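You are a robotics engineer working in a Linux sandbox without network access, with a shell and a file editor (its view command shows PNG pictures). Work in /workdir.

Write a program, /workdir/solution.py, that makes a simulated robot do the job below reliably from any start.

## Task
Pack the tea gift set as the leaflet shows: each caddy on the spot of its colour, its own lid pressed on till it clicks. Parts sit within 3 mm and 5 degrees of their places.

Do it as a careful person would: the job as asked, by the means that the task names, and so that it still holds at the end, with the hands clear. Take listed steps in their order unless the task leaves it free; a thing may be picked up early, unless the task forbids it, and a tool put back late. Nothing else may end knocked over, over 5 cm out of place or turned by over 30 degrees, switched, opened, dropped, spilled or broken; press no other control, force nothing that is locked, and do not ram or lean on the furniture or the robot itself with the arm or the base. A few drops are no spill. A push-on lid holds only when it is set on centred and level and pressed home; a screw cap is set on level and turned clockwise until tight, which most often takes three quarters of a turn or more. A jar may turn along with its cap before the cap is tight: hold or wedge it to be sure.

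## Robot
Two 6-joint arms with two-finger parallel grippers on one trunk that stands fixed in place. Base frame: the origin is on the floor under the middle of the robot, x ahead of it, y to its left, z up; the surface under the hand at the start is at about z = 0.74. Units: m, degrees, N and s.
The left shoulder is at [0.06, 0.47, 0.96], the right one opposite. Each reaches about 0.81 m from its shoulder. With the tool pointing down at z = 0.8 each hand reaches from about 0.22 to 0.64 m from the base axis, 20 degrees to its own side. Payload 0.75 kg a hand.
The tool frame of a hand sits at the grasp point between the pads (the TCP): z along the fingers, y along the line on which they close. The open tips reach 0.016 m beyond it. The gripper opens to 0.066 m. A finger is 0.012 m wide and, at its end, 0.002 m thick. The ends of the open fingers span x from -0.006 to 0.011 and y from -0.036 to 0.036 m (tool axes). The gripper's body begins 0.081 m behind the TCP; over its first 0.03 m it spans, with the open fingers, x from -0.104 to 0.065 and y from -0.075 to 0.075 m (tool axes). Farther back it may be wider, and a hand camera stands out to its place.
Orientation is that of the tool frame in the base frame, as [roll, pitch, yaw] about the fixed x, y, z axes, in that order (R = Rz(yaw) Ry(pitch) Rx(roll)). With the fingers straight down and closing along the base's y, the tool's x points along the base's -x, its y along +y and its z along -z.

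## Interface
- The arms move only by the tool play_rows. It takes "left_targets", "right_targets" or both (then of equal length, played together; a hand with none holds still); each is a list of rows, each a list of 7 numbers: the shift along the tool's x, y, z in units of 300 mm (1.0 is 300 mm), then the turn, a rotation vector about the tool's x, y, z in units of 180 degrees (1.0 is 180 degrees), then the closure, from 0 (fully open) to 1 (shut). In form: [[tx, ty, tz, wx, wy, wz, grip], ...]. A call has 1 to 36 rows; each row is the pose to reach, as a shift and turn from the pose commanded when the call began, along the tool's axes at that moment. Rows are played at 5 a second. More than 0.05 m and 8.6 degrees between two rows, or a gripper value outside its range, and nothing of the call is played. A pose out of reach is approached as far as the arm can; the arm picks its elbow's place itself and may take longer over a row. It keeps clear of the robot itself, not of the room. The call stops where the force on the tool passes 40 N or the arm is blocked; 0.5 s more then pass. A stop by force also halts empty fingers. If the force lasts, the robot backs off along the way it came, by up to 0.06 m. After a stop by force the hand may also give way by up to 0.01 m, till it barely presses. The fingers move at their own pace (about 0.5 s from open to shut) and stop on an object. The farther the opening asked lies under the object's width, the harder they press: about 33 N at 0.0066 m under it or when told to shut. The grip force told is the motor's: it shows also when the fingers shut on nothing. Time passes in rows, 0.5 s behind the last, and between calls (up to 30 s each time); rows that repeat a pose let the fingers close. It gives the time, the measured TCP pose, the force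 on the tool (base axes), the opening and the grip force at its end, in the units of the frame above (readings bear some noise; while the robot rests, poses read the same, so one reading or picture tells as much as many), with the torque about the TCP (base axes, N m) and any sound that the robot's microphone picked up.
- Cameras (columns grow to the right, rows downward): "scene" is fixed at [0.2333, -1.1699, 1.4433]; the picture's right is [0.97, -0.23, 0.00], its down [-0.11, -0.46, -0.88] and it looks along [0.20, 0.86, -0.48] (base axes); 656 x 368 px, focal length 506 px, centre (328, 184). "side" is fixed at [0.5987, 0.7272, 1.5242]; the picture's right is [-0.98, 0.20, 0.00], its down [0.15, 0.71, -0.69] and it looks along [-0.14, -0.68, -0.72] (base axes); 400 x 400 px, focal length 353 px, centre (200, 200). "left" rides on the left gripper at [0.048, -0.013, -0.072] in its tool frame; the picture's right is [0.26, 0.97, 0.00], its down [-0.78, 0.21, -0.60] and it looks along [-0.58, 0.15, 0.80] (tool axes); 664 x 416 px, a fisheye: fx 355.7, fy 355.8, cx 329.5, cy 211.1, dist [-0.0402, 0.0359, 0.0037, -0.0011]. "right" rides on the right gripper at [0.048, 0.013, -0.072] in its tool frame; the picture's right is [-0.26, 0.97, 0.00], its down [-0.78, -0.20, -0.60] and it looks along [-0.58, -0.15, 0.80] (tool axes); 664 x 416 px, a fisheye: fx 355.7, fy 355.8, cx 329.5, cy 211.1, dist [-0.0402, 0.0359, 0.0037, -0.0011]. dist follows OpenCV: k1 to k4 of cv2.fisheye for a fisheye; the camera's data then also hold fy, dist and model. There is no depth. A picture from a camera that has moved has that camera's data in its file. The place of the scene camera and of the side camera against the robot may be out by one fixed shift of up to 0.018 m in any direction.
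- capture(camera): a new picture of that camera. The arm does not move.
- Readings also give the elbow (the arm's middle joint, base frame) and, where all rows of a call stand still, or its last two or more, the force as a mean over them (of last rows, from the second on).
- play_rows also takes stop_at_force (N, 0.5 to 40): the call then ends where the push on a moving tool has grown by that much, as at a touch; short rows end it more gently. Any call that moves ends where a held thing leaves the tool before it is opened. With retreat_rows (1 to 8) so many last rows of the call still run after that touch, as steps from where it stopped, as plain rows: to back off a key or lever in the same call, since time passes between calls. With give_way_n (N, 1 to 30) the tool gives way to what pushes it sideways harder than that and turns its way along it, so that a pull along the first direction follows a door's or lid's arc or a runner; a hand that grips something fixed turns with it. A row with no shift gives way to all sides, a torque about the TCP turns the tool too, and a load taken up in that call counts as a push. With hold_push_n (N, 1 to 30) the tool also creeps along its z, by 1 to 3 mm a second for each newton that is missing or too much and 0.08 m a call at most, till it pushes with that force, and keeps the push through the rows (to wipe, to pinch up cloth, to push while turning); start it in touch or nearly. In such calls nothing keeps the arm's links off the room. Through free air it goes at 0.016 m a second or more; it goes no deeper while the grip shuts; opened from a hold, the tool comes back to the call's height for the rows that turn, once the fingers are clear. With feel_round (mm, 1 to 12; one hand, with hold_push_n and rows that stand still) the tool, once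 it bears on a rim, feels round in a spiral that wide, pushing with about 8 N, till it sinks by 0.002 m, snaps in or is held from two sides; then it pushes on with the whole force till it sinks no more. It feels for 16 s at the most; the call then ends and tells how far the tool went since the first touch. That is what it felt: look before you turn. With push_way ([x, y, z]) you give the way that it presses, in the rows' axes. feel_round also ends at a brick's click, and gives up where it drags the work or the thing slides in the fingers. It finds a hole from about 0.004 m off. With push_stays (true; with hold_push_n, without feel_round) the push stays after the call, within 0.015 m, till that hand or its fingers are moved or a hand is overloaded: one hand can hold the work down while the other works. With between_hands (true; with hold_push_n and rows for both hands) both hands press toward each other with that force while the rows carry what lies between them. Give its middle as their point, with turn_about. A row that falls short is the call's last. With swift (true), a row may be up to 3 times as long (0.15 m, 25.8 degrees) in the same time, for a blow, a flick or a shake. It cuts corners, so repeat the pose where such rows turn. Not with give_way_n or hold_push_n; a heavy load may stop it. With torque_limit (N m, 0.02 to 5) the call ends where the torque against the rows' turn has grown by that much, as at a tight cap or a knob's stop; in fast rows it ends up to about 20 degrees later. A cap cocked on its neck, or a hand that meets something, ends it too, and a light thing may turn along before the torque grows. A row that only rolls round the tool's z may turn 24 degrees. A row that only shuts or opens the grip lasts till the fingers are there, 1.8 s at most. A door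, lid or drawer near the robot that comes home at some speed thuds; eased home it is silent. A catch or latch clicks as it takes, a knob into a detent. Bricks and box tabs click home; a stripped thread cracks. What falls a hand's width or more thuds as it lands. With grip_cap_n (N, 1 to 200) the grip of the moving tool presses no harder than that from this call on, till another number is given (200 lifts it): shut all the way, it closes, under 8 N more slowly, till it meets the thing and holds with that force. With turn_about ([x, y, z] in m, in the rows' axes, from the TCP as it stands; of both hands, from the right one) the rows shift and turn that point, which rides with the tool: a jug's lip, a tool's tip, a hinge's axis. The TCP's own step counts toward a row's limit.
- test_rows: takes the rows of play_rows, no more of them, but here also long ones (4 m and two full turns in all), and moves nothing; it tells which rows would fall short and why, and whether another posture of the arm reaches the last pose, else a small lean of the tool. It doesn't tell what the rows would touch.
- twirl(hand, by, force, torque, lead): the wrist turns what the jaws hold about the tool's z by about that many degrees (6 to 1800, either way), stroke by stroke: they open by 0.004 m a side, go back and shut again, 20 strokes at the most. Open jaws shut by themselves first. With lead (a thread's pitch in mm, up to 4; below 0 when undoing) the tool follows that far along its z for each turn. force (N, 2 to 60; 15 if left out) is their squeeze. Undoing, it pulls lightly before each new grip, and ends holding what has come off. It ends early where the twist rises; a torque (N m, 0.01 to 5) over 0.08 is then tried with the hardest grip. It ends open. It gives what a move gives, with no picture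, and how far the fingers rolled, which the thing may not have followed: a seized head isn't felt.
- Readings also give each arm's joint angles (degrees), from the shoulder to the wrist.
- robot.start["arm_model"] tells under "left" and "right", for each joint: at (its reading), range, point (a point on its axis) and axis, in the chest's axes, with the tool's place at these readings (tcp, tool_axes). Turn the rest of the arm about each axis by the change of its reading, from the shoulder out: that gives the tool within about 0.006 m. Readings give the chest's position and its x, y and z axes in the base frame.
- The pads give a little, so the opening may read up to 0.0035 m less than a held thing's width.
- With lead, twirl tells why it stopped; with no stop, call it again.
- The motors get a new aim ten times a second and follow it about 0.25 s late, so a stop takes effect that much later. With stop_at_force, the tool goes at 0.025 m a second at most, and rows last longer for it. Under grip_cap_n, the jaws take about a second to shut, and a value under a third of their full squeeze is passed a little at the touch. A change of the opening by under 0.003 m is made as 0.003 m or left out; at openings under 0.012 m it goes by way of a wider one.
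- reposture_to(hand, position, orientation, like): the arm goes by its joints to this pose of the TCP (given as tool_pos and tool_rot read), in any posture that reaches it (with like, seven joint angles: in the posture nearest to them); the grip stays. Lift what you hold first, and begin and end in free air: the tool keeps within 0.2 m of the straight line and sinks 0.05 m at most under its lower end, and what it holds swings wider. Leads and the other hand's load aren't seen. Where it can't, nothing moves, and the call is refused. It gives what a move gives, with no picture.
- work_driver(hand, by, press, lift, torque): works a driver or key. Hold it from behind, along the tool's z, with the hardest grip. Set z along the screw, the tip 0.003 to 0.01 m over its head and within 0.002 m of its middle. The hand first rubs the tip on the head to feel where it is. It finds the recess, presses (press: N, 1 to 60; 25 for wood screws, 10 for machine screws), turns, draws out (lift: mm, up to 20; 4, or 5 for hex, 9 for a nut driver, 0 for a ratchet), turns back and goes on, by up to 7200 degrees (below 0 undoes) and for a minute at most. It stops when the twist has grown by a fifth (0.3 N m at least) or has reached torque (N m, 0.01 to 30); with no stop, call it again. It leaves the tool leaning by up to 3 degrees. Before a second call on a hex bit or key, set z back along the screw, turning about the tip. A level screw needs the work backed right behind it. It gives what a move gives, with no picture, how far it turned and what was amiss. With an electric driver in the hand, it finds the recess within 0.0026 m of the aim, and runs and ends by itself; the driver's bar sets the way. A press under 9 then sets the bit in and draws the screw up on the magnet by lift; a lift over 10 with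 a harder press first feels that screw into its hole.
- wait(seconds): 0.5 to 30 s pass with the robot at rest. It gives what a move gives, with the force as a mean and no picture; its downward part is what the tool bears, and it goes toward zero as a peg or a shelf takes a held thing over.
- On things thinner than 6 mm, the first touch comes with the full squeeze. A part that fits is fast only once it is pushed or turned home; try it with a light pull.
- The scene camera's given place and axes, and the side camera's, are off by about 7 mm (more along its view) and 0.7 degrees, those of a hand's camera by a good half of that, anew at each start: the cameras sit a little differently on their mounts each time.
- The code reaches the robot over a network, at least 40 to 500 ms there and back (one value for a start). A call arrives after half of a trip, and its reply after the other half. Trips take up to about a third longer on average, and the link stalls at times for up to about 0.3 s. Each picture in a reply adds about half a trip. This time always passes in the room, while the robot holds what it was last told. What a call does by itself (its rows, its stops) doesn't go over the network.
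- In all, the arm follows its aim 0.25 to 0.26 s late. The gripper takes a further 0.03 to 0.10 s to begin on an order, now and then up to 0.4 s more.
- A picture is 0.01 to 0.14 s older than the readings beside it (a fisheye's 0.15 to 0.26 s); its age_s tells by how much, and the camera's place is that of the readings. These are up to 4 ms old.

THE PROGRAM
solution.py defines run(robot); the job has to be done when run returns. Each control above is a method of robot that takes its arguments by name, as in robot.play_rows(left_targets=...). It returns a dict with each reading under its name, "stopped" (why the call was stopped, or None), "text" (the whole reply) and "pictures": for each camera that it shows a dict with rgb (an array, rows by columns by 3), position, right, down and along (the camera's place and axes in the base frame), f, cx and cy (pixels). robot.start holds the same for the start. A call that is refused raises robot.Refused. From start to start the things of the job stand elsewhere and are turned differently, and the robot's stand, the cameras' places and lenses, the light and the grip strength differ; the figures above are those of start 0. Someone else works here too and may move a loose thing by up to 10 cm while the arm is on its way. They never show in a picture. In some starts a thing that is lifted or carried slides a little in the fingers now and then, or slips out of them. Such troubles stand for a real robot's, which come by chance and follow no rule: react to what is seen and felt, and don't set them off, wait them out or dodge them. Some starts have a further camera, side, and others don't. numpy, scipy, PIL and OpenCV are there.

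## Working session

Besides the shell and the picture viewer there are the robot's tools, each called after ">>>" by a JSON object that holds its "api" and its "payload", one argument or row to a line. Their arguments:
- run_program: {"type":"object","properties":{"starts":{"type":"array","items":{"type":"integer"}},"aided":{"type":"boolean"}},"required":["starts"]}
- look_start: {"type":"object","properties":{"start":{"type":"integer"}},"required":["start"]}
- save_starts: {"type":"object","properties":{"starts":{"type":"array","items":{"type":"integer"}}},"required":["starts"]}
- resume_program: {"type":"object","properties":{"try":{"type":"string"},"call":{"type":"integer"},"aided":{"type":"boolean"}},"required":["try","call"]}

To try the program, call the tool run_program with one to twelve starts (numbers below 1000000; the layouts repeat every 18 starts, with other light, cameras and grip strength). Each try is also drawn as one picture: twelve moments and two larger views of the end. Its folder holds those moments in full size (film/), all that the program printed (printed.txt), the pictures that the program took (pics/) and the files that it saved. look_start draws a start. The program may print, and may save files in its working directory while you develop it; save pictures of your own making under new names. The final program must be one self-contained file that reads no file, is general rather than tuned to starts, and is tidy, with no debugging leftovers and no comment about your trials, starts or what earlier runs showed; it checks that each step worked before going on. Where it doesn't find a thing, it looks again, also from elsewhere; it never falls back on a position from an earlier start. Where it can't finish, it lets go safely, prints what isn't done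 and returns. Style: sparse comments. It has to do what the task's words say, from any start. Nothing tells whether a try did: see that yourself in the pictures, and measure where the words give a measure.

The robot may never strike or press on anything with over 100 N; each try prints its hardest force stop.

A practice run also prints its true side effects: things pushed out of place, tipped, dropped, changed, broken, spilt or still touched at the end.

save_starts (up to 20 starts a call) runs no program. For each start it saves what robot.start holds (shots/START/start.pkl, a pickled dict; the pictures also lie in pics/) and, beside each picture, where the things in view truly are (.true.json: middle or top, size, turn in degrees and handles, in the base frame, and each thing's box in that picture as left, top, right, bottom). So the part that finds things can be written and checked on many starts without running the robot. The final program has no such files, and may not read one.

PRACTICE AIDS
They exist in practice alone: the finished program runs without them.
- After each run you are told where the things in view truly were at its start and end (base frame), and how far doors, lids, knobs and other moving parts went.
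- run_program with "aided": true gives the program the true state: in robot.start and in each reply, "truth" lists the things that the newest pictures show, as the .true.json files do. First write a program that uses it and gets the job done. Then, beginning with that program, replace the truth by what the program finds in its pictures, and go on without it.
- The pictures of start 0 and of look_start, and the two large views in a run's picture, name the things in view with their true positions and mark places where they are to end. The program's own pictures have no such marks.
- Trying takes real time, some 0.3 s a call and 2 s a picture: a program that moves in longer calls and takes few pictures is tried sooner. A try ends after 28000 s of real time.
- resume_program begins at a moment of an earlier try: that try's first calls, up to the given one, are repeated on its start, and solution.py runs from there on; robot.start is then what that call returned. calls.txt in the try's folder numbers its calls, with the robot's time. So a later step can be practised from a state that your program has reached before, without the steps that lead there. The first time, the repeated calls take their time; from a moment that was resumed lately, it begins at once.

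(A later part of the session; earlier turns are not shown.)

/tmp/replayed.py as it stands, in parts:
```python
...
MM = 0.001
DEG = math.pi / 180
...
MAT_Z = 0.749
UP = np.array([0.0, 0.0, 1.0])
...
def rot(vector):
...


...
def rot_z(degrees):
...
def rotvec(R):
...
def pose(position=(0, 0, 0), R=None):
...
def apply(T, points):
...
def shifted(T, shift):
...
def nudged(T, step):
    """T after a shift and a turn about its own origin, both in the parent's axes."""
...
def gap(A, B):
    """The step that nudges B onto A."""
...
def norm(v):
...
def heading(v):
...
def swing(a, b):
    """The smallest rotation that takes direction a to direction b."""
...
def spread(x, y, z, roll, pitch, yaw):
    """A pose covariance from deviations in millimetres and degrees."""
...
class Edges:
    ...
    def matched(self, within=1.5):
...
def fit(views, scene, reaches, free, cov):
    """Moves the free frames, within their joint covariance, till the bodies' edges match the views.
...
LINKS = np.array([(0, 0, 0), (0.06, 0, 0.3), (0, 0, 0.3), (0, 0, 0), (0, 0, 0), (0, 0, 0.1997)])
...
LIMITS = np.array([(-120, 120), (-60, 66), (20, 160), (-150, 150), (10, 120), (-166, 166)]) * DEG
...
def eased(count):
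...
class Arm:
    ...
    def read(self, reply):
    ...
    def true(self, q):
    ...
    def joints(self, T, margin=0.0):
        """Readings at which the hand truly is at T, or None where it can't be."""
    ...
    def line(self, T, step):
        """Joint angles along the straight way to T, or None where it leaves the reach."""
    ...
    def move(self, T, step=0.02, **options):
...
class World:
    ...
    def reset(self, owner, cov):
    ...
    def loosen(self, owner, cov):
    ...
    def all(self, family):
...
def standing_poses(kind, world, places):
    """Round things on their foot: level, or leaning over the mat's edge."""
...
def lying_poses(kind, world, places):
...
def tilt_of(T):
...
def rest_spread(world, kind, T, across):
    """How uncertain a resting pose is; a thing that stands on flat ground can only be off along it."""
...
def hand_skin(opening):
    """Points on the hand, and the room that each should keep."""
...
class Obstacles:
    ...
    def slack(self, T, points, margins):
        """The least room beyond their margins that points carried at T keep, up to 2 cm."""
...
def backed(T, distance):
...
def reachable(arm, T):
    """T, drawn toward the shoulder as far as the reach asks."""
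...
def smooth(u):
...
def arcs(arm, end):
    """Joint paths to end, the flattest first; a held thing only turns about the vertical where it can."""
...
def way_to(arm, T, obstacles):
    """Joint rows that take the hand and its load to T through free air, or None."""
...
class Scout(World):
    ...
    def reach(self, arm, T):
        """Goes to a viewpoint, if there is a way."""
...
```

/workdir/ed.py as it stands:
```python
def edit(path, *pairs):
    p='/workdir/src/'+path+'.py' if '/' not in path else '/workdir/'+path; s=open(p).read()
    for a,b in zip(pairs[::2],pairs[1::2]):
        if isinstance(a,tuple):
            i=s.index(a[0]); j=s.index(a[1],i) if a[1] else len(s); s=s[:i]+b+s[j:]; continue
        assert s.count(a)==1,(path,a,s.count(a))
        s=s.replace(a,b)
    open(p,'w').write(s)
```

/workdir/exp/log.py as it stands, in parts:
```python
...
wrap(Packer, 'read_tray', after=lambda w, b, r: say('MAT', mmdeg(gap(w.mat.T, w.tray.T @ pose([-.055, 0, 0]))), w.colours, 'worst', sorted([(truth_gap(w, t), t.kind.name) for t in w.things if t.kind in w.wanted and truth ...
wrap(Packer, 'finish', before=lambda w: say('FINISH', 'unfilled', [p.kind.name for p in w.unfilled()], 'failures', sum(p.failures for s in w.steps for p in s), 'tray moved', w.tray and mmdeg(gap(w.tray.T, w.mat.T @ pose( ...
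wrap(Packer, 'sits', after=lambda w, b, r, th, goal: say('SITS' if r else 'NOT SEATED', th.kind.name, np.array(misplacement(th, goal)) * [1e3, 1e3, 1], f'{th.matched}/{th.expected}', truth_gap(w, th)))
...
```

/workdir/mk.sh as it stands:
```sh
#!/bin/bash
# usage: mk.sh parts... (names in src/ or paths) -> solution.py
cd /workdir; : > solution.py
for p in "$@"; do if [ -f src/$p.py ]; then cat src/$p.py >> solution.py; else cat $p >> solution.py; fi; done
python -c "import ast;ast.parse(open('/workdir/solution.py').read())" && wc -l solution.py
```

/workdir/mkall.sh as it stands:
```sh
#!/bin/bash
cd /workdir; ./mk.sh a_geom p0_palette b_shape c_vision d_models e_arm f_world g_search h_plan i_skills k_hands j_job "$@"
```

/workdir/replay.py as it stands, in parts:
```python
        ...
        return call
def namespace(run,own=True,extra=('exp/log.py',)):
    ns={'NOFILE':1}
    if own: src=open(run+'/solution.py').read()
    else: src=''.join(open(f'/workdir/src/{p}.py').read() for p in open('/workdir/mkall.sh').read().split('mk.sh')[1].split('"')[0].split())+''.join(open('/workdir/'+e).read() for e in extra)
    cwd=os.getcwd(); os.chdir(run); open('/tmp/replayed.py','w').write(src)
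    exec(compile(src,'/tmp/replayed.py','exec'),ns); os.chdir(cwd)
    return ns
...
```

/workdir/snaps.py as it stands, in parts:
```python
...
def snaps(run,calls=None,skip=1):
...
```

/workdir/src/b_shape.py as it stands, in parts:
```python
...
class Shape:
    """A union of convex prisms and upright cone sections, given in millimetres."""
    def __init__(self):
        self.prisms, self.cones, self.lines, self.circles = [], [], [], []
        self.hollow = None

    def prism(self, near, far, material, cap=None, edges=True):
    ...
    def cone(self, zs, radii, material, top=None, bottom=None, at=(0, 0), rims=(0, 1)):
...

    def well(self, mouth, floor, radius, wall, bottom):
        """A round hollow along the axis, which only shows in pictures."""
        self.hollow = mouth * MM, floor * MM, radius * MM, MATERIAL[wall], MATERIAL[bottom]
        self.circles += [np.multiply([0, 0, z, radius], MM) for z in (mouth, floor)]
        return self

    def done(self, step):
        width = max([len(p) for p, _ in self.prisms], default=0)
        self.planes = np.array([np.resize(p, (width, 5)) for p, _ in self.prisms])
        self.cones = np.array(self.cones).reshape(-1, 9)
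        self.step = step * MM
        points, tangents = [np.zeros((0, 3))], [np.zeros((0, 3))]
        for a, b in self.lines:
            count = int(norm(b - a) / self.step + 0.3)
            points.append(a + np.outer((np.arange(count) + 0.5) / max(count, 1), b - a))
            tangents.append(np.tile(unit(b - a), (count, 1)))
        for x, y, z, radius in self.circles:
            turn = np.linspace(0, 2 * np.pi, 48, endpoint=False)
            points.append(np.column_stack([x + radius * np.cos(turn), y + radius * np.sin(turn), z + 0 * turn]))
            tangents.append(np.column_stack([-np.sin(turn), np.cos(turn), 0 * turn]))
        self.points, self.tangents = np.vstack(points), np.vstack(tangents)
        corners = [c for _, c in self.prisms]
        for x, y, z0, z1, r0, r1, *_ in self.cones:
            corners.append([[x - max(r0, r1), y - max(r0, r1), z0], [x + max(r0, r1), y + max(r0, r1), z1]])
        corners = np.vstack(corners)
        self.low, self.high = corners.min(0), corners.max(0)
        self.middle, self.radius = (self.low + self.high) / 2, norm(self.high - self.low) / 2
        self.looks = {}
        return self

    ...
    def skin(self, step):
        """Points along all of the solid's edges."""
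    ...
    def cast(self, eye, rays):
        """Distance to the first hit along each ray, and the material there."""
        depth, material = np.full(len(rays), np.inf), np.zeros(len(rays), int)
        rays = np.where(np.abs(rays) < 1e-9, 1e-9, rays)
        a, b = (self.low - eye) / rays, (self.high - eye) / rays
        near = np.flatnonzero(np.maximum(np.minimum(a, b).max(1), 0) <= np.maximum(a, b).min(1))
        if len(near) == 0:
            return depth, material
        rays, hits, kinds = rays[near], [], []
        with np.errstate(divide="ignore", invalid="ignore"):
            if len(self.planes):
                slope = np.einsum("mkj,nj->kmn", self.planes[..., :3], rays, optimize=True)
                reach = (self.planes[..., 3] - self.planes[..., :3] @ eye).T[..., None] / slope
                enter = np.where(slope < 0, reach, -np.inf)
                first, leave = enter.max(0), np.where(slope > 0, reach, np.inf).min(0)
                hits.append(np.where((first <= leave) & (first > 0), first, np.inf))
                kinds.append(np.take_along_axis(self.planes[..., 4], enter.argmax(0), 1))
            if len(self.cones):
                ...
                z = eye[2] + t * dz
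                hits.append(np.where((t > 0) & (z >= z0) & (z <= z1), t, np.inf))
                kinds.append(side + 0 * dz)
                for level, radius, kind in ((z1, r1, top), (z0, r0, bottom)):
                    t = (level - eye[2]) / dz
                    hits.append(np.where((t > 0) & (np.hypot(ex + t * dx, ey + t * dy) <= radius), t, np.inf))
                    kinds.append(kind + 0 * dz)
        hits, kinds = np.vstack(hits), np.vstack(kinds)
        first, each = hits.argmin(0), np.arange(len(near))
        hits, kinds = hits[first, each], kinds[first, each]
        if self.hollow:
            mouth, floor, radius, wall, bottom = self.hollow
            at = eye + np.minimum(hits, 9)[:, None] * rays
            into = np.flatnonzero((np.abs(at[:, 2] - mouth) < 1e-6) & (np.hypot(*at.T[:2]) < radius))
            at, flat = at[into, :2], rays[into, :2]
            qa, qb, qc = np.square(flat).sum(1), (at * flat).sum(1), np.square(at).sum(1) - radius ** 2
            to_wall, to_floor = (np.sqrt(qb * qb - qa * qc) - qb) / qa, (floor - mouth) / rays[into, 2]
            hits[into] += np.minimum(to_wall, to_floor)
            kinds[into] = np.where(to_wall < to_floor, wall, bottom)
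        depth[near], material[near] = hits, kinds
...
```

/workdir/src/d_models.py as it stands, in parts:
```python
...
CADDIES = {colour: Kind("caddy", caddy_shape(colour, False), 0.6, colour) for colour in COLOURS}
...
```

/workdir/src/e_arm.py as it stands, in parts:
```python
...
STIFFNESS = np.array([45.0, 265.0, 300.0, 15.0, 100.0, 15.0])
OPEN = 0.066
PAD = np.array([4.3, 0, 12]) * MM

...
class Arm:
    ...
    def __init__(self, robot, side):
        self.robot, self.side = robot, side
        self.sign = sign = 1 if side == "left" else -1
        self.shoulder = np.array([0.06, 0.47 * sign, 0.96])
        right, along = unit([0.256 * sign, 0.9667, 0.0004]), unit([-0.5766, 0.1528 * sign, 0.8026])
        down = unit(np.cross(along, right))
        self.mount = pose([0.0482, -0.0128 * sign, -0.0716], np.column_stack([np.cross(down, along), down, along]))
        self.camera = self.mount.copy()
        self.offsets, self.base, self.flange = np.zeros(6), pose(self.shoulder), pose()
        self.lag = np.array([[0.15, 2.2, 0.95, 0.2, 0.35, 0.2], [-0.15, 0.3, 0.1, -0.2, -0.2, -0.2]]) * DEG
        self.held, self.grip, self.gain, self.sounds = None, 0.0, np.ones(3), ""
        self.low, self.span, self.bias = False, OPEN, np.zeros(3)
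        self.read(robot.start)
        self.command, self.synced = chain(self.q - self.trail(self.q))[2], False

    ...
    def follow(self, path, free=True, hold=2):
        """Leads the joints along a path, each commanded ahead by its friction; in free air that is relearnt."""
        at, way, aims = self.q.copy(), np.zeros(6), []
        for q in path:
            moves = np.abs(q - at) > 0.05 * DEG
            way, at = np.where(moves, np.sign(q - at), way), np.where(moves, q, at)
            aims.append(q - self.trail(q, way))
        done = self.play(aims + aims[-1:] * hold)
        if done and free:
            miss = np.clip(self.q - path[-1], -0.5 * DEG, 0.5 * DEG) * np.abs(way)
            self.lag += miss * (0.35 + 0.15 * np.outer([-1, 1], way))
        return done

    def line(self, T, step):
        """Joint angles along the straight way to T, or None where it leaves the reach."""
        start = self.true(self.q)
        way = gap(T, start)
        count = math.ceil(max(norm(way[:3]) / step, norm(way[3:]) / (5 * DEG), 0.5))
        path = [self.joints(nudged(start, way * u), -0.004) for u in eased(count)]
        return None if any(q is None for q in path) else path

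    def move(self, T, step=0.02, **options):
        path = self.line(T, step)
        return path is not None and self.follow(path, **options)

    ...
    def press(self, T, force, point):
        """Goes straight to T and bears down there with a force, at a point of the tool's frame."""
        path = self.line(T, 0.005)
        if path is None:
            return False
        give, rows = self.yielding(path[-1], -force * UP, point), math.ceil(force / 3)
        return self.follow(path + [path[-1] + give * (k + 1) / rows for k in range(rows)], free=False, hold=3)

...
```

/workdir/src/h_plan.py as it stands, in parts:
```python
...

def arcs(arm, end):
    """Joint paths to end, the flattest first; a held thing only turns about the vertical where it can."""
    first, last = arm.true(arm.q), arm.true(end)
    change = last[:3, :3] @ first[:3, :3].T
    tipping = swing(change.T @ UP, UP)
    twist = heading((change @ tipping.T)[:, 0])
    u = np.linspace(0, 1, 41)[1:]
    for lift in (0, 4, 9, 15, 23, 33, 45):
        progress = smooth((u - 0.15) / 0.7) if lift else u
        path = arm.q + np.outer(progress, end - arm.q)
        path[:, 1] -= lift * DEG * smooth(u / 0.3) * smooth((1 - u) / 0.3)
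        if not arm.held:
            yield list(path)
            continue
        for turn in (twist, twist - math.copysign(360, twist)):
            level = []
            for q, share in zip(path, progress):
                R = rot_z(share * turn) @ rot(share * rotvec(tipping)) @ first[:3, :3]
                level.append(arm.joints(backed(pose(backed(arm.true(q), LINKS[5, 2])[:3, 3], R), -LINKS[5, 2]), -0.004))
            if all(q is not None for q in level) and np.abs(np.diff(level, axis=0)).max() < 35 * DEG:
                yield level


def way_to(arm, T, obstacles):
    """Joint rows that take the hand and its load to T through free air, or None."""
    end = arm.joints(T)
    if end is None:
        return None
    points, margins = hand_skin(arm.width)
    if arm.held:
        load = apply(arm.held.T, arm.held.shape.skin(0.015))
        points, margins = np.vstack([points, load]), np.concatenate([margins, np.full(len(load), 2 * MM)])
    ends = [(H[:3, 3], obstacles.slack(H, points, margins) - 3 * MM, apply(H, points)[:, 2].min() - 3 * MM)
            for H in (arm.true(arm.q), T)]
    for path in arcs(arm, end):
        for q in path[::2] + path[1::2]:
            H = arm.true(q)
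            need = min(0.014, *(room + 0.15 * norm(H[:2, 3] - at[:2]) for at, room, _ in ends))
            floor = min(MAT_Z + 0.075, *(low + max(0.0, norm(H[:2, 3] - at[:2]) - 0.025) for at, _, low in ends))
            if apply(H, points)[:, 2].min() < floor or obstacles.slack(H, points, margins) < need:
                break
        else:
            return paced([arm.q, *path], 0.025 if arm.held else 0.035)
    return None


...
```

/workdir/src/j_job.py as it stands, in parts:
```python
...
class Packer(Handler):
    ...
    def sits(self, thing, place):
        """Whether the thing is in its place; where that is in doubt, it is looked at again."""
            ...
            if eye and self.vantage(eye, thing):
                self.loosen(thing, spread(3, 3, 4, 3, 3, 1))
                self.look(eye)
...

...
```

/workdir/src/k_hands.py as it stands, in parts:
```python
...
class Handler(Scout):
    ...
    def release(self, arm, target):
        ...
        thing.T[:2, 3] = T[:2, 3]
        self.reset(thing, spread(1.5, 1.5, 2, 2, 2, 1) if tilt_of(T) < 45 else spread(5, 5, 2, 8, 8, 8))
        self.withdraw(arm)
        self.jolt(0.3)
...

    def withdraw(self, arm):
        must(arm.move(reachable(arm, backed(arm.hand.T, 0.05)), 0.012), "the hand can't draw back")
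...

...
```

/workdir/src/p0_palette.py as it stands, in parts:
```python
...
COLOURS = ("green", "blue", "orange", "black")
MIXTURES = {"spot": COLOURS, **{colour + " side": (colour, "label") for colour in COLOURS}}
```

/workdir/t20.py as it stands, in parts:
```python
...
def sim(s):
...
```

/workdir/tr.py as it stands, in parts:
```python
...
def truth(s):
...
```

```bash
cd /workdir && cat t34.py t32.py snaps.py; cat t20.py; cat t33.py
```

```text
from snaps import *
# radial profiles of open caddies seen from different elevations
ims=[]
for run in sorted(glob.glob('runs/019*'))+['runs/020_start37','runs/020_start43']:
  n=0
  for v in snaps(run,skip=3):
    for t in v.things:
        if t.kind.family=='caddy' and t.kind in CADDIES.values() and t.expected>60 and tilt_of(t.T)<1 and not t.held:
            c=apply(t.T,[0,0,.052]); d=norm(c-v.eye); px=v.project(c)
            if d<.15 and v.inside(px,65) and n<4 and np.isfinite(v.cast(v.rays(px[None]),[])[0][0])==False:
                e=Edges(v,t,v.scene,3); im=drawv(v,[e],2.5,.6); x,y=(px*2.5).astype(int); ims.append(im[y-150:y+150,x-150:x+150]); n+=1
print(len(ims)); montage(ims[:15],5,'v/r.png',1.0)
from snaps import *
from collections import defaultdict
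N={v:k for k,v in MATERIAL.items()}
D=defaultdict(list)
for run in sorted(glob.glob('runs/019*')):
  for v in snaps(run,skip=2):
    if v.call<50: continue
    tray=[t for t in v.things if t.kind is TRAY][0]
    for t in v.scene:
        if not isinstance(t,Thing) or t.expected<15: continue
        if not over_tray(tray,t.centre[:2]) or t.kind is COVER: continue
        e=Edges(v,t,v.scene,4); ok=e.found&(np.abs(e.offsets)<1.5)
        for k in range(len(ok)):
            a,b=e.sides[k]; c=[v.sample((e.pixels[k]+s*2.5*e.normals[k])[None])[0] for s in (-1,1)]; own=e.own[k]
            if (not own[0],a)>(not own[1],b): a,b=b,a; c=c[::-1]; own=own[::-1]
            D[t.kind.family,N[a],N[b],bool(own[1])].append((ok[k],*c[0],*c[1]))
pickle.dump(dict(D),open('/tmp/sides.pkl','wb'))
np.set_printoptions(precision=2,suppress=True,linewidth=200)
for k,x in sorted(D.items()):
    x=np.array(x)
    if len(x)>250 and x[:,0].mean()<.85:
        bad=x[x[:,0]==0]; print(k,len(x),round(x[:,0].mean(),2),'bad',np.median(bad[:,1:4],0).round(),np.median(bad[:,4:],0).round(),np.median((tones(bad[:,1:4])-TONE[SHADES[MATERIAL[k[1]]][0]])/TONE_WIDTH[SHADES[MATERIAL[k[1]]][0]],0),np.median((tones(bad[:,4:])-TONE[SHADES[MATERIAL[k[2]]][0]])/TONE_WIDTH[SHADES[MATERIAL[k[2]]][0]],0))
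"""Rebuilds fitted views from a run's snaps.pkl with the current src."""
from replay import *
from dev import *
NS=load(*BASE,'h_plan','i_skills','k_hands'); globals().update(NS)
class A: pass
def snaps(run,calls=None,skip=1):
    R=Replay(run); S={}
    for s in pickle.load(open(run+'/snaps.pkl','rb')): S[s['call']]=s
    for c in sorted(S)[::skip]:
        s=S[c]
        if calls is not None and c not in calls or c==0: continue
        hand=Frame(s['hand']); v=View(R.reply(c-1)['pictures'][s['side']],Frame(s['camera'],hand),[Frame(T,hand,FINGERS[g]) for T,g in zip(s['fingers'],(-1,1))],s['gain'])
        things=[]
        for k,T,e,m,held,packed,lost in s['things']:
            t=Thing(eval(k),T); t.expected,t.matched,t.held,t.packed,t.lost=e,m,held,packed,lost
            if not lost: things.append(t)
        other=[Frame(T,None,sh) for T,sh in zip(s['other'],(FINGERS[-1],FINGERS[1],PALM,FOREARM))]
        v.things=things; v.scene=[b for b in things+other if v.shows(b)]; v.call=c; v.truth=R.log[c-1][2].get('truth'); v.tag=R.log[c-1][2]['tag']
        yield v
from dev import *
globals().update(load(*BASE,'h_plan'))
from tr import truth
def build(s):
    start=pickle.load(open(f'shots/{s}/start.pkl','rb')); w=World(Fake(start)); o=np.array([*OFF[s],MAT_Z]); c=spread(1,1,1,1,1,1)
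    w.tray=w.add(TRAY,pose(o+[.54,-.02,0]),c); w.mat=w.add(MAT,w.tray.T@pose([-.055,0,0]),c); w.surroundings+=[Thing(TABLE,pose(),w.mat),Thing(LEAFLET,pose(),w.mat)]
    for t in truth(s):
        n=t['name'].split(); p=np.array(t['centre'])
        if 'divider' in n:
            k=LONG if 'long' in n else SHORT; T=pose([*p[:2],MAT_Z],rot_z(t['yaw'])); w.add(k,T,c); w.add(HOLDERS[k],T,c)
        elif 'cover' in n: w.add(COVER,pose([*p[:2],MAT_Z],rot_z(t['yaw'])),c)
        else:
            k=CUP if 'cup' in n else LIDS[n[0]] if 'lid' in n else CADDIES[n[0]]
            if t['tilt']>45: T=lying_poses(k,w.mat,p[None,:2])[0 if p[0]>.7 else 4]
            else:
                T=standing_poses(k,w.mat,p[None,:2])[0]
                for _ in range(3): T=standing_poses(k,w.mat,(T[:3,3]+p-apply(T,k.shape.middle))[None,:2])[0] if t['tilt']>1 else T
            w.add(k,T,c)
    return w
def setq(arm,T): arm.q=arm.joints(T); arm.hand=Frame(T)
def sim(s):
    w=build(s); tr=w.tray.T; by=lambda k:[t for t in w.things if t.kind is k]
    jobs=[(by(LONG)[0],tr@pose([0,0,.008],rot_z(90)))]+[(t,tr@pose([0,k*.066,.008])) for t,k in zip(by(SHORT)[::-1],(-1,0,1))]
    for F,z in((CADDIES,.008),(LIDS,.0555)): jobs+=[(by(F[c])[0],tr@pose([.033,(1.5-k)*.066,z])) for k,c in enumerate(COLOURS) if by(F[c])]
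    jobs+=[(t,tr@pose([-.033,(k-1.5)*.066,.008])) for k,t in enumerate(sorted(by(CUP),key=lambda t:t.T[1,3]))]+[(by(COVER)[0],tr@pose([0,0,.008],rot_z(90)))]
    out=[]; t00=time.time(); worst=0
    for th,goal in jobs:
        o=th.kind.name.split()[-1][:3]+':'
        for n in range(4):
            t0=time.time(); hop=route(w,th,goal,lambda:0); worst=max(worst,time.time()-t0)
            if hop is None: o+='NONE'; break
            arm=hop.arm; o+=f"{arm.side[0]}{180-tilt_of(hop.grip.T):.0f}({hop.cost:.1f})"
            ob=Obstacles(w.standing(th)); setq(arm,shifted(hop.hand,UP*rise_for(th.kind,False))); arm.width=hop.grip.width
            th.T=inv(hop.hand)@th.T; th.parent=arm.hand; arm.held=th; r=rise_for(th.kind,hop.final)
            c,H=stance(arm,th.kind,hop.target,inv(th.T),arm.width,r,ob); t0=time.time(); p=way_to(arm,shifted(H,r*UP),ob) if H is not None else None; worst=max(worst,time.time()-t0)
            if p is None: o+='!WAY'
            arm.held=None; th.parent=None; th.T=hop.target
            if hop.final: break
        th.T=goal; out.append(o)
    print(s,' '.join(out),f'[{time.time()-t00:.0f}s {worst:.1f}]',flush=True)
if __name__=='__main__':
    for s in sys.argv[1:]: sim(int(s))
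from replay import *
run=sys.argv[1]; ns=namespace(run); globals().update({k:v for k,v in ns.items() if k not in('run',)})
wt=ns['way_to']
def way(arm,T,obs):
    r=wt(arm,T,obs)
    if r is None and arm.held:
        end=arm.joints(T); print('from',np.degrees(arm.q).round(),'to',np.degrees(end).round())
        points, margins = hand_skin(arm.width); load = apply(arm.held.T, arm.held.shape.skin(0.015))
        points, margins = np.vstack([points, load]), np.concatenate([margins, np.full(len(load), 2 * MM)])
        ends = [(H[:3, 3], obs.slack(H, points, margins) - 3 * MM, apply(H, points)[:, 2].min() - 3 * MM) for H in (arm.true(arm.q), T)]
        print(ends)
        for path in arcs(arm,end):
            out=[]
            for i,q in enumerate(path):
                H=arm.true(q); need = min(0.014, *(room + 0.15 * norm(H[:2, 3] - at[:2]) for at, room, _ in ends))
                floor = min(MAT_Z + 0.075, *(low + max(0.0, norm(H[:2, 3] - at[:2]) - 0.025) for at, _, low in ends))
                a,b=apply(H, points)[:, 2].min() - floor, obs.slack(H, points, margins) - need
                if a<0 or b<0: out.append((i,round(a*1e3),round(b*1e3)))
            print(out[:8])
        raise End
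    return r
ns['way_to']=way
play(run,ns=ns)
```

```bash
cd /workdir && export OMP_NUM_THREADS=1 && cat > t35.py <<'EOF'
from snaps import *
def variant(colour,name):
    shape = Shape().cone((0, 7), (23.8, 23.8), colour, rims=(0,)).cone((7, 38), (23.8, 23.8), colour + " side", rims=())
    shape.cone((38, 47.5), (23.8, 23.8), colour, rims=(1,)).cone((47.5, 55), (22, 22), "tin", rims=(0,))
    if name=='well':
        shape.cone((55, 57.2), (22, 21), "tin", rims=(1,)); shape.well(57.2, 52, 20.3, "lining", "tea")
    elif name=='flat':
        shape.cone((55, 57.2), (22, 21), "tin", top="lining", rims=(1,))
    elif name=='flat2':
        shape.cone((55, 57.2), (22, 21), "tin", top="tea", rims=(1,))
    elif name=='flat3':
        shape.cone((55, 57.2), (22, 20.6), "tin", top="lining", rims=(1,))
    return shape.done(3)
names=['well','flat','flat2','flat3']
SH={(c,n):variant(c,n) for c in COLOURS for n in names}
D={n:[] for n in names}
for run in sorted(glob.glob('runs/019*'))+['runs/020_start37','runs/020_start43']:
  for v in snaps(run,skip=4):
    for t in v.things:
        if t.kind in CADDIES.values() and t.expected>50 and tilt_of(t.T)<1 and not t.held and t in v.scene and norm(t.centre-v.eye)<.22:
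            T0=t.T
            for n in names:
                t.shape=SH[t.kind.colour,n]; t.T=T0
                e,_=fit([v],v.scene,{t:6},[t],spread(3,3,4,3,3,1))
                g=gap(t.T,T0); D[n].append((COLOURS.index(t.kind.colour),e[0].matched(),e[0].expected,tilt_of(t.T),*((apply(t.T,t.shape.middle)-apply(T0,t.shape.middle))*1e3)))
            t.T=T0
np.set_printoptions(precision=2,suppress=True,linewidth=200)
for n in names:
    x=np.array(D[n]); print(n,len(x))
    for c in range(4):
        y=x[x[:,0]==c]; print('  ',COLOURS[c],len(y),'matched',y[:,1].mean().round(),'share',np.percentile(y[:,1]/(y[:,2]+5),[5,50]),'tilt',np.percentile(y[:,3],[50,95]),'xy',np.percentile(np.hypot(y[:,4],y[:,5]),[50,95]),'z',np.percentile(y[:,6],[5,50,95]))
EOF
time python t35.py
```

```text
well 47
   green 9 matched 78.0 share [0.73 0.86] tilt [0.37 0.57] xy [0.32 0.95] z [-0.42  0.19  1.86]
   blue 10 matched 74.0 share [0.67 0.83] tilt [0.47 1.24] xy [0.44 0.89] z [0.01 0.3  0.63]
   orange 17 matched 66.0 share [0.38 0.77] tilt [0.47 1.07] xy [0.42 2.02] z [-0.3   0.29  2.  ]
   black 11 matched 70.0 share [0.55 0.79] tilt [0.55 1.88] xy [0.47 0.81] z [-1.35  0.19  4.96]
flat 47
   green 9 matched 78.0 share [0.72 0.81] tilt [0.63 1.17] xy [0.54 1.  ] z [-1.04  0.09  1.86]
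   blue 10 matched 68.0 share [0.69 0.77] tilt [0.73 2.56] xy [0.64 1.23] z [-1.57  0.32  1.15]
   orange 17 matched 63.0 share [0.5  0.75] tilt [0.89 2.05] xy [0.85 2.07] z [-1.25  0.26  1.  ]
   black 11 matched 66.0 share [0.55 0.75] tilt [0.82 2.46] xy [0.44 1.16] z [-2.02 -0.56  0.54]
flat2 47
   green 9 matched 78.0 share [0.7 0.8] tilt [0.66 1.15] xy [0.49 1.  ] z [-1.05 -0.46  1.86]
   blue 10 matched 67.0 share [0.65 0.74] tilt [1.19 2.67] xy [0.61 0.93] z [-1.85 -0.13  0.53]
   orange 17 matched 62.0 share [0.37 0.74] tilt [0.92 2.93] xy [0.85 2.04] z [-1.52  0.03  0.61]
   black 11 matched 65.0 share [0.55 0.77] tilt [0.82 3.36] xy [0.53 1.05] z [-2.19 -0.68  0.31]
flat3 47
   green 9 matched 83.0 share [0.71 0.84] tilt [0.37 0.8 ] xy [0.3  0.95] z [-0.58 -0.04  1.86]
   blue 10 matched 73.0 share [0.68 0.79] tilt [0.5  1.05] xy [0.52 0.91] z [-0.98  0.29  1.18]
   orange 17 matched 66.0 share [0.45 0.75] tilt [0.56 1.03] xy [0.7  2.17] z [-0.71  0.34  1.07]
   black 11 matched 69.0 share [0.56 0.79] tilt [0.55 1.37] xy [0.45 0.92] z [-1.28 -0.33  0.82]
real	0m16.479s
user	0m14.181s
sys	0m0.383s
```

```bash
cd /workdir && export OMP_NUM_THREADS=1 && cp -r src bak/src_d && python - <<'EOF'
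from ed import edit
edit('b_shape','        self.hollow = None\n','',
 ('    def well(','    def done('),'',
 ('        first, each = hits.argmin(0)','        return depth, material\n\n' if 0 else None),'''        first, each = hits.argmin(0), np.arange(len(near))
        depth[near], material[near] = hits[first, each], kinds[first, each]
        return depth, material
''')
edit('p0_palette','MIXTURES = {"spot": COLOURS, ','MIXTURES = {"spot": COLOURS, "mouth": ("lining", "tea"), ')
edit('d_models','''    shape.cone((55, 57.2), (22, 21), "tin", rims=(1,))
    return shape.well(57.2, 52, 20.3, "lining", "tea").done(3)''','''    return shape.cone((55, 57.2), (22, 20.5), "tin", top="mouth", rims=(1,)).done(3)''')
s=open('t35.py').read()
s=s.replace("if name=='well':","if name=='x':").replace("    return shape.done(3)","    else: shape.cone((55, 57.2), (22, float(name)), 'tin', top='mouth', rims=(1,))\n    return shape.done(3)").replace("names=['well','flat','flat2','flat3']","names=['flat3','20.3','20.5','20.7']").replace('skip=4','skip=2')
open('t35.py','w').write(s)
EOF
tail -8 src/b_shape.py; time python t35.py
```

```text
                for level, radius, kind in ((z1, r1, top), (z0, r0, bottom)):
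                    t = (level - eye[2]) / dz
                    hits.append(np.where((t > 0) & (np.hypot(ex + t * dx, ey + t * dy) <= radius), t, np.inf))
                    kinds.append(kind + 0 * dz)
        hits, kinds = np.vstack(hits), np.vstack(kinds)
        first, each = hits.argmin(0), np.arange(len(near))
        depth[near], material[near] = hits[first, each], kinds[first, each]
        return depth, material
flat3 91
   green 15 matched 77.0 share [0.72 0.84] tilt [0.37 0.85] xy [0.33 1.  ] z [-0.56  0.2   1.52]
   blue 24 matched 73.0 share [0.62 0.8 ] tilt [0.58 1.22] xy [0.43 0.96] z [-0.86  0.21  1.47]
   orange 31 matched 68.0 share [0.45 0.8 ] tilt [0.56 1.1 ] xy [0.54 1.82] z [-0.7   0.27  0.93]
   black 21 matched 71.0 share [0.52 0.82] tilt [0.61 1.46] xy [0.45 1.02] z [-1.11 -0.21  1.36]
20.3 91
   green 15 matched 79.0 share [0.75 0.86] tilt [0.48 0.8 ] xy [0.37 0.97] z [-0.3   0.2   1.52]
   blue 24 matched 76.0 share [0.66 0.85] tilt [0.48 1.57] xy [0.42 0.89] z [-0.65  0.22  1.65]
   orange 31 matched 69.0 share [0.43 0.8 ] tilt [0.46 0.95] xy [0.39 1.71] z [-0.31  0.31  1.32]
   black 21 matched 73.0 share [0.6  0.88] tilt [0.68 1.59] xy [0.51 1.12] z [-1.22  0.    1.66]
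20.5 91
   green 15 matched 77.0 share [0.73 0.84] tilt [0.5  0.88] xy [0.38 1.05] z [-0.46  0.2   1.52]
   blue 24 matched 74.0 share [0.64 0.81] tilt [0.51 1.6 ] xy [0.45 0.96] z [-1.01  0.19  1.39]
   orange 31 matched 69.0 share [0.44 0.8 ] tilt [0.5  1.04] xy [0.51 1.76] z [-0.56  0.25  1.08]
   black 21 matched 72.0 share [0.57 0.86] tilt [0.66 1.83] xy [0.55 1.34] z [-1.26 -0.38  1.4 ]
20.7 91
   green 15 matched 76.0 share [0.72 0.84] tilt [0.4  0.89] xy [0.37 1.03] z [-0.6   0.28  1.52]
   blue 24 matched 71.0 share [0.61 0.8 ] tilt [0.61 1.62] xy [0.52 1.05] z [-0.96  0.2   1.47]
   orange 31 matched 67.0 share [0.45 0.78] tilt [0.64 1.44] xy [0.5  1.85] z [-0.82  0.21  0.76]
   black 21 matched 71.0 share [0.51 0.83] tilt [0.68 2.47] xy [0.47 1.57] z [-1.44 -0.44  1.12]
real	0m26.070s
user	0m25.339s
sys	0m0.536s
```

```bash
cd /workdir && export OMP_NUM_THREADS=1 && python - <<'EOF'
from ed import edit
edit('d_models','(22, 20.5)','(22, 20.3)')
edit('e_arm',('    def line(self','    def move('),'''    def line(self, start, end, step):
        """Joint angles along the straight way between two poses, or None where it leaves the reach."""
        way = gap(end, start)
        count = math.ceil(max(norm(way[:3]) / step, norm(way[3:]) / (5 * DEG), 0.5))
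        path = [self.joints(nudged(start, way * u), -0.004) for u in eased(count)]
        return None if any(q is None for q in path) else path

''','self.line(T, step)','self.line(self.true(self.q), T, step)','self.line(T, 0.005)','self.line(self.true(self.q), T, 0.005)',
'''            self.lag += miss * (0.35 + 0.15 * np.outer([-1, 1], way))
''','''            self.lag += miss * (0.35 + 0.15 * np.outer([-1, 1], way))
            self.lag = np.clip(self.lag, LAG - 0.9 * DEG, LAG + 0.9 * DEG)
''',
'''        self.lag = np.array([[0.15, 2.2, 0.95, 0.2, 0.35, 0.2], [-0.15, 0.3, 0.1, -0.2, -0.2, -0.2]]) * DEG
''','''        self.lag = LAG.copy()
''','OPEN = 0.066\n','LAG = np.array([[0.15, 2.2, 0.95, 0.2, 0.35, 0.2], [-0.15, 0.3, 0.1, -0.2, -0.2, -0.2]]) * DEG\nOPEN = 0.066\n')
edit('h_plan',('def arcs(','def way_to('),'''def arcs(arm, start, end):
    """Joint paths from start to end, the flattest first; a held thing only turns about the vertical where it can."""
    first, last = arm.true(start), arm.true(end)
    change = last[:3, :3] @ first[:3, :3].T
    tipping = swing(change.T @ UP, UP)
    twist = heading((change @ tipping.T)[:, 0])
    u = np.linspace(0, 1, 41)[1:]
    for lift in (0, 4, 9, 15, 23, 33, 45):
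        progress = smooth((u - 0.15) / 0.7) if lift else u
        path = start + np.outer(progress, end - start)
        path[:, 1] -= lift * DEG * smooth(u / 0.3) * smooth((1 - u) / 0.3)
        if not arm.held:
            yield list(path)
            continue
        for turn in (twist, twist - math.copysign(360, twist)):
            level = []
            for q, share in zip(path, progress):
                R = rot_z(share * turn) @ rot(share * rotvec(tipping)) @ first[:3, :3]
                level.append(arm.joints(backed(pose(backed(arm.true(q), LINKS[5, 2])[:3, 3], R), -LINKS[5, 2]), -0.004))
            if all(q is not None for q in level) and np.abs(np.diff(level, axis=0)).max() < 35 * DEG:
                yield level


def paths(arm, T):
    """Joint paths to T: plain arcs first, then arcs with a straight rise before and a straight descent after."""
    here = arm.true(arm.q)
    for rises in ((0, 0), (0.04, 0), (0, 0.04), (0.04, 0.04), (0.09, 0.09)):
        out, back = (arm.line(H, reachable(arm, shifted(H, rise * UP)), 0.012) for H, rise in zip((here, T), rises))
        if out and back:
            for arc in arcs(arm, out[-1], back[-1]):
                yield [*out, *arc, *back[::-1], arm.joints(T)]


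''','''    end = arm.joints(T)
    if end is None:
        return None
''','''    if arm.joints(T) is None:
        return None
''','for path in arcs(arm, end):','for path in paths(arm, T):')
edit('k_hands','''        self.reset(thing, spread(1.5, 1.5, 2, 2, 2, 1) if tilt_of(T) < 45 else spread(5, 5, 2, 8, 8, 8))
''','''        self.reset(thing, self.leeway(thing, 1.5 if tilt_of(T) < 45 else 5))
''','''    def withdraw(self''','''    def leeway(self, thing, across):
        """How far a thing may be from where it was let go; one that goes into slots may also have stuck."""
        if thing.kind.round:
            return rest_spread(self, thing.kind, thing.T, across)
        return spread(across, across, *[1.3 * across] * 3, 1)

    def withdraw(self''')
edit('j_job','self.loosen(thing, spread(3, 3, 4, 3, 3, 1))','self.loosen(thing, self.leeway(thing, 3))')
s=open('t20.py').read().replace('lying_poses(k,w.mat','lying_poses(k,w').replace('standing_poses(k,w.mat','standing_poses(k,w')
open('t20.py','w').write(s)
EOF
(python t20.py 0 1 2 3 4 5 6 7 8 > /tmp/a.txt 2>&1 &) ; python t20.py 9 10 11 12 13 14 15 16 17 > /tmp/b.txt 2>&1; sleep 20; cat /tmp/a.txt /tmp/b.txt
```

```text
0 div:r20(0.8) div:r10(0.4) div:r20(0.7) div:l20(0.5) cad:l20(0.2) cad:l28(1.1) cad:l0(1.8)r28(0.3) cad:l0(1.7)r20(0.2) lid:l20(0.2) lid:l35(0.9) lid:l47(1.3) cup:l53(1.9) cup:l35(0.7) cup:l20(0.2) cup:l10(0.2) cov:r31(0.7) [9s 0.7]
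1 div:r10(0.5) div:r0(0.3) div:r10(0.4) div:r28(0.8) cad:l28(0.5) cad:l35(2.2)r28(0.3) cad:r47(1.5) cad:r53(2.2) lid:l28(0.4) lid:l41(0.8) lid:l0(1.8)r20(0.2) cup:r10(0.1) cup:r10(0.1) cup:l28(0.3) cup:l35(2.1)l20(0.2) cov:r21(0.4) [11s 0.9]
2 div:r20(0.8) div:r10(0.4) div:r20(0.7) div:l20(0.5) cad:l20(0.2) cad:l28(1.1) cad:l0(1.8)r28(0.3) cad:r28(0.3) lid:l20(0.2) lid:l35(0.6) lid:l47(1.3) cup:l53(1.9) cup:l35(0.7) cup:l20(0.3) cup:l10(0.1) cov:r31(0.7) [7s 0.6]
3 div:r28(1.6) div:r20(0.5) div:r35(1.1) div:l28(0.8) cad:l35(0.5) cad:l0(3.6)r53(2.1) cad:l0(2.1)r35(0.6) cad:l0(1.8)r28(0.3) lid:l28(0.5) lid:l41(0.9) lid:l0(2.0)r35(0.5) cup:r35(0.6) cup:l41(0.8) cup:l28(0.5) cup:l130(3.5)l35(2.1)l20(0.2) cov:r39(1.1) [9s 1.8]
4 div:r10(1.0) div:r10(0.4) div:r20(0.7) div:l20(0.5) cad:l20(0.2) cad:l28(1.0) cad:l0(1.8)r28(0.3) cad:r20(0.2) lid:l20(0.2) lid:l35(0.6) lid:l47(1.5) cup:r35(0.6) cup:l35(0.6) cup:l20(0.2) cup:l10(0.1) cov:r31(0.7) [6s 0.4]
5 div:r20(0.8) div:r10(0.4) div:r20(0.7) div:l20(0.5) cad:l20(0.2) cad:l28(1.2) cad:l0(1.8)r28(0.3) cad:l0(1.7)r20(0.2) lid:l20(0.2) lid:l35(0.7) lid:r28(0.3) cup:r28(0.3) cup:l35(0.7) cup:l20(0.2) cup:l10(0.1) cov:r31(0.7) [8s 0.5]
6 div:r0(0.4) div:r0(0.3) div:r0(0.3) div:r10(0.5) cad:l35(0.8) cad:l0(1.7)r20(0.2) cad:r10(0.1) cad:r20(0.2) lid:l35(0.7) lid:l0(1.7)r20(0.2) lid:l0(1.5)r10(0.0) cup:r10(0.1) cup:l28(1.9)r10(0.1) cup:r28(0.4) cup:l28(0.3) cov:r15(0.3) [10s 0.8]
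7 div:r20(0.6) div:r0(0.4) div:r10(0.5) div:r28(0.8) cad:l28(2.5)r41(0.8) cad:l10(1.9)r28(0.4) cad:r20(0.2) cad:r47(1.3) lid:l53(1.5) lid:l10(1.9)r28(0.4) lid:l10(1.7)r20(0.2) cup:l41(2.1)r10(0.1) cup:r20(0.2) cup:l20(1.8)r20(0.2) cup:r35(0.5) cov:r21(0.4) [11s 0.7]
8 div:r20(0.8) div:r10(0.4) div:r20(0.7) div:l20(0.5) cad:l20(0.2) cad:l28(1.1) cad:l0(1.9)r28(0.3) cad:l0(1.7)r20(0.2) lid:l20(0.2) lid:l35(0.6) lid:l47(1.1) cup:r35(0.6) cup:l35(0.6) cup:l20(0.2) cup:l10(0.1) cov:r31(0.6) [8s 0.6]
9 div:r10(1.1) div:r10(0.4) div:r20(0.7) div:l20(0.5) cad:l20(0.2) cad:l28(1.1) cad:r28(0.3) cad:l0(1.7)r20(0.2) lid:l20(0.2) lid:l35(0.8) lid:l45(1.7) cup:l53(1.9) cup:l35(0.7) cup:l20(0.2) cup:l41(2.2)l10(0.1) cov:r31(0.7) [9s 0.7]
10 div:r20(0.8) div:r10(0.4) div:r20(0.7) div:l20(0.5) cad:l20(0.2) cad:r35(0.5) cad:l0(1.8)r28(0.3) cad:l0(1.7)r20(0.2) lid:l20(0.2) lid:l35(0.6) lid:l47(1.4) cup:r47(1.2) cup:l35(0.7) cup:l20(0.2) cup:l10(0.1) cov:r31(0.8)!WAY [10s 1.3]
11 div:r0(0.4) div:r0(0.3) div:r0(0.3) div:r10(0.5) cad:r28(0.4) cad:l0(1.7)r20(0.2) cad:l20(1.7)r10(0.1) cad:l10(1.6)r0(0.1) lid:l41(0.8) lid:l0(1.7)r20(0.2) lid:r47(1.2) cup:r10(0.1) cup:r47(1.1) cup:l41(0.7) cup:l28(0.3) cov:r15(0.2) [12s 0.9]
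12 div:r20(0.8) div:r10(0.4) div:r20(0.7) div:l20(0.5) cad:l20(0.2) cad:l28(1.1) cad:l0(1.8)r28(0.3) cad:l0(1.7)r20(0.2) lid:l20(0.2) lid:l35(0.6) lid:l47(1.4) cup:r47(1.2) cup:r35(0.6) cup:l20(0.2) cup:l10(0.1) cov:r31(0.7) [9s 0.6]
13 div:r20(0.8) div:r10(0.4) div:r20(0.7) div:l20(0.5) cad:l20(0.2) cad:l28(1.2) cad:l0(1.8)r28(0.3) cad:l0(1.7)r20(0.2) lid:l20(0.2) lid:l35(0.6) lid:l47(1.1) cup:r28(0.4) cup:l35(0.7) cup:l20(0.2) cup:l20(0.2) cov:r31(0.7) [8s 0.7]
14 div:r20(0.8) div:r10(0.4) div:r20(0.7) div:l20(0.5) cad:l20(0.2) cad:l28(1.1) cad:l0(1.8)r28(0.3) cad:r35(0.5) lid:l20(0.2) lid:l35(0.6) lid:l47(1.3) cup:l53(1.9) cup:l35(0.7) cup:l20(0.3) cup:l10(0.1) cov:r31(0.6) [7s 0.6]
15 div:r20(0.8) div:r10(0.4) div:r20(0.7) div:l20(0.5) cad:l20(0.2) cad:l35(1.1) cad:r28(0.3) cad:l0(1.7)r20(0.2) lid:l20(0.2) lid:l35(0.6) lid:l47(1.1) cup:l53(1.9) cup:l35(0.7) cup:l20(0.2) cup:l41(2.2)l10(0.1) cov:r31(0.6) [7s 0.8]
16 div:r28(1.6) div:r20(0.5) div:r35(1.1) div:l28(0.8) cad:l35(0.5) cad:l0(3.6)r53(2.1) cad:l0(2.0)r35(0.5) cad:l10(1.9)r28(0.3) lid:l28(0.5) lid:l41(0.9) lid:l0(2.0)r35(0.5) cup:r28(0.5) cup:l41(0.7) cup:l28(0.5) cup:l20(0.2) cov:r39(1.1) [10s 0.7]
17 div:r41(3.2) div:r28(0.9) div:l35(1.0) div:l20(0.5) cad:l28(0.4) cad:l35(1.2) cad:l0(2.6)r47(1.1) cad:l0(2.0)r35(0.5) lid:l28(0.4) lid:l35(0.6) lid:l47(1.4) cup:r35(0.6) cup:l28(0.6) cup:l20(0.2) cup:l35(2.1)l10(0.1) cov:r46(2.2) [7s 0.8]
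```

```bash
cd /workdir && export OMP_NUM_THREADS=1 && cat > t36.py <<'EOF'
import t20
from t20 import *
wt=t20.way_to
def way(arm,T,obs):
    r=wt(arm,T,obs)
    if r is None and arm.held:
        end=arm.joints(T); print('from',np.degrees(arm.q).round(),'to',np.degrees(end).round(), arm.true(arm.q)[:3,3].round(3), T[:3,3].round(3))
        points, margins = hand_skin(arm.width); load = apply(arm.held.T, arm.held.shape.skin(0.015))
        points, margins = np.vstack([points, load]), np.concatenate([margins, np.full(len(load), 2 * MM)])
        ends = [(H[:3, 3], obs.slack(H, points, margins) - 3 * MM, apply(H, points)[:, 2].min() - 3 * MM) for H in (arm.true(arm.q), T)]
        print(ends)
        for path in paths(arm,T):
            out=[]
            for i,q in enumerate(path):
                H=arm.true(q); need = min(0.014, *(room + 0.15 * norm(H[:2, 3] - at[:2]) for at, room, _ in ends))
                floor = min(MAT_Z + 0.075, *(low + max(0.0, norm(H[:2, 3] - at[:2]) - 0.025) for at, _, low in ends))
                a,b=apply(H, points)[:, 2].min() - floor, obs.slack(H, points, margins) - need
                if a<0 or b<0: out.append((i,round(a*1e3),round(b*1e3)))
            print(len(path),out[:8])
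    return r
t20.way_to=way
sim(int(sys.argv[1]))
EOF
python t36.py 10 | cut -c1-200; python - <<'EOF'
from tr import truth
for s in range(18):
    print(s,[(round(t['centre'][0],3),round(t['centre'][1],3),round(t['yaw'])) for t in truth(s) if 'cover' in t['name']])
EOF
```

```text
from [  6.  40.  68.  -6. 103. 139.] to [ 39.  46.  46.  15.  59. -59.] [ 0.483 -0.443  0.89 ] [ 0.537 -0.022  0.94 ]
[(array([ 0.4826, -0.4431,  0.8897]), 0.017, np.float64(0.776)), (array([ 0.5367, -0.0218,  0.9397]), np.float64(0.012419932380885308), np.float64(0.826))]
43 [(7, -5, 6), (8, -12, 6), (9, -20, 6), (10, -28, 6), (11, -31, 6), (12, -30, 6), (13, -29, 6), (14, -28, 6)]
43 [(19, 15, -8), (20, 17, -44), (21, 20, -73), (22, 23, -68), (23, 26, -80), (24, 28, -81), (25, 31, -73), (26, 33, -56)]
43 [(20, 63, -29), (21, 66, -45), (22, 69, -40), (23, 72, -52), (24, 75, -53), (25, 77, -44), (26, 80, -28), (27, 82, -5)]
43 [(20, 116, -5), (21, 120, -8), (22, 123, -3), (23, 125, -15), (24, 128, -16), (25, 131, -7)]
46 [(14, -2, 6), (15, -2, 6), (16, -1, 6), (17, -1, 6), (18, -1, 6), (19, -1, 6), (20, 0, 0), (21, 0, -14)]
46 [(22, 37, -2), (23, 38, -40), (24, 39, -66), (25, 39, -61), (26, 40, -74), (27, 40, -76), (28, 41, -68), (29, 41, -52)]
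46 [(23, 84, -27), (24, 84, -36), (25, 85, -32), (26, 86, -45), (27, 87, -47), (28, 87, -39), (29, 88, -23), (30, 88, -2)]
46 [(7, -1, 6), (8, -7, 6), (9, -13, 6), (10, -21, 6), (11, -21, 6), (12, -18, 6), (13, -16, 6), (14, -14, 6)]
46 [(19, 33, -8), (20, 38, -42), (21, 42, -68), (22, 47, -62), (23, 52, -73), (24, 57, -73), (25, 61, -64), (26, 65, -46)]
46 [(20, 84, -29), (21, 89, -38), (22, 94, -32), (23, 99, -43), (24, 103, -43), (25, 108, -33), (26, 112, -16)]
46 [(23, 152, -3), (24, 156, -3)]
49 [(20, 17, -1), (21, 18, -15), (22, 19, -31), (23, 20, -51), (24, 22, -70), (25, 23, -82), (26, 24, -81), (27, 25, -77)]
49 [(23, 58, -41), (24, 61, -60), (25, 64, -54), (26, 66, -67), (27, 69, -67), (28, 71, -59), (29, 74, -42), (30, 76, -19)]
49 [(23, 104, -25), (24, 107, -29), (25, 109, -23), (26, 112, -35), (27, 115, -36), (28, 117, -28), (29, 120, -11)]
57 [(25, 68, -4), (26, 69, -21), (27, 71, -42), (28, 72, -59), (29, 73, -59), (30, 74, -57), (31, 76, -52), (32, 77, -56)]
10 div:r20(0.8) div:r10(0.4) div:r20(0.7) div:l20(0.5) cad:l20(0.2) cad:r35(0.5) cad:l0(1.8)r28(0.3) cad:l0(1.7)r20(0.2) lid:l20(0.2) lid:l35(0.6) lid:l47(1.4) cup:r47(1.2) cup:l35(0.7) cup:l20(0.2) c
0 [(0.487, -0.41, -1)]
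1 [(0.518, -0.457, 172)]
2 [(0.474, -0.38, -15)]
3 [(0.527, -0.434, -74)]
4 [(0.434, -0.406, -121)]
5 [(0.509, -0.43, 77)]
6 [(0.45, -0.524, 33)]
7 [(0.587, -0.532, 113)]
8 [(0.546, -0.396, -173)]
9 [(0.524, -0.356, -20)]
10 [(0.479, -0.442, -136)]
11 [(0.513, -0.507, 141)]
12 [(0.536, -0.415, -42)]
13 [(0.466, -0.427, -59)]
14 [(0.541, -0.379, -165)]
15 [(0.584, -0.363, 176)]
16 [(0.538, -0.4, 172)]
17 [(0.507, -0.379, -136)]
```

```bash
cd /workdir && export OMP_NUM_THREADS=1 && python - <<'EOF'
from ed import edit
edit('h_plan','''    for lift in (0, 4, 9, 15, 23, 33, 45):
''','''    for lift, tuck in ((0, 0), (4, 0), (9, 0), (15, 0), (23, 0), (33, 0), (45, 0), (25, 20), (40, 30), (55, 45)):
''','''        path[:, 1] -= lift * DEG * smooth(u / 0.3) * smooth((1 - u) / 0.3)
''','''        path[:, 1] -= lift * DEG * smooth(u / 0.3) * smooth((1 - u) / 0.3)
        path[:, 2] += tuck * DEG * smooth(u / 0.4) * smooth((1 - u) / 0.4)
''','''        if not arm.held:
            yield list(path)
            continue
''','''        if not arm.held:
            if np.all((path > LIMITS[:, 0]) & (path < LIMITS[:, 1])) or not lift:
                yield list(path)
            continue
''')
edit('e_arm','LAG - 0.9 * DEG, LAG + 0.9 * DEG','LAG - 1.2 * DEG, LAG + 1.2 * DEG')
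edit('exp/log.py',"'tray moved', w.tray","'lag', [((a.lag - LAG) / DEG).round(1).tolist() for a in w.arms], 'tray moved', w.tray")
EOF
python t36.py 10 | cut -c1-300; ./mkall.sh exp/log.py
```

```text
10 div:r20(0.8) div:r10(0.4) div:r20(0.7) div:l20(0.5) cad:l20(0.2) cad:r35(0.5) cad:l0(1.8)r28(0.3) cad:l0(1.7)r20(0.2) lid:l20(0.2) lid:l35(0.6) lid:l47(1.4) cup:r47(1.2) cup:l35(0.7) cup:l20(0.2) cup:l10(0.1) cov:r31(0.8) [7s 0.5]
2210 solution.py
```

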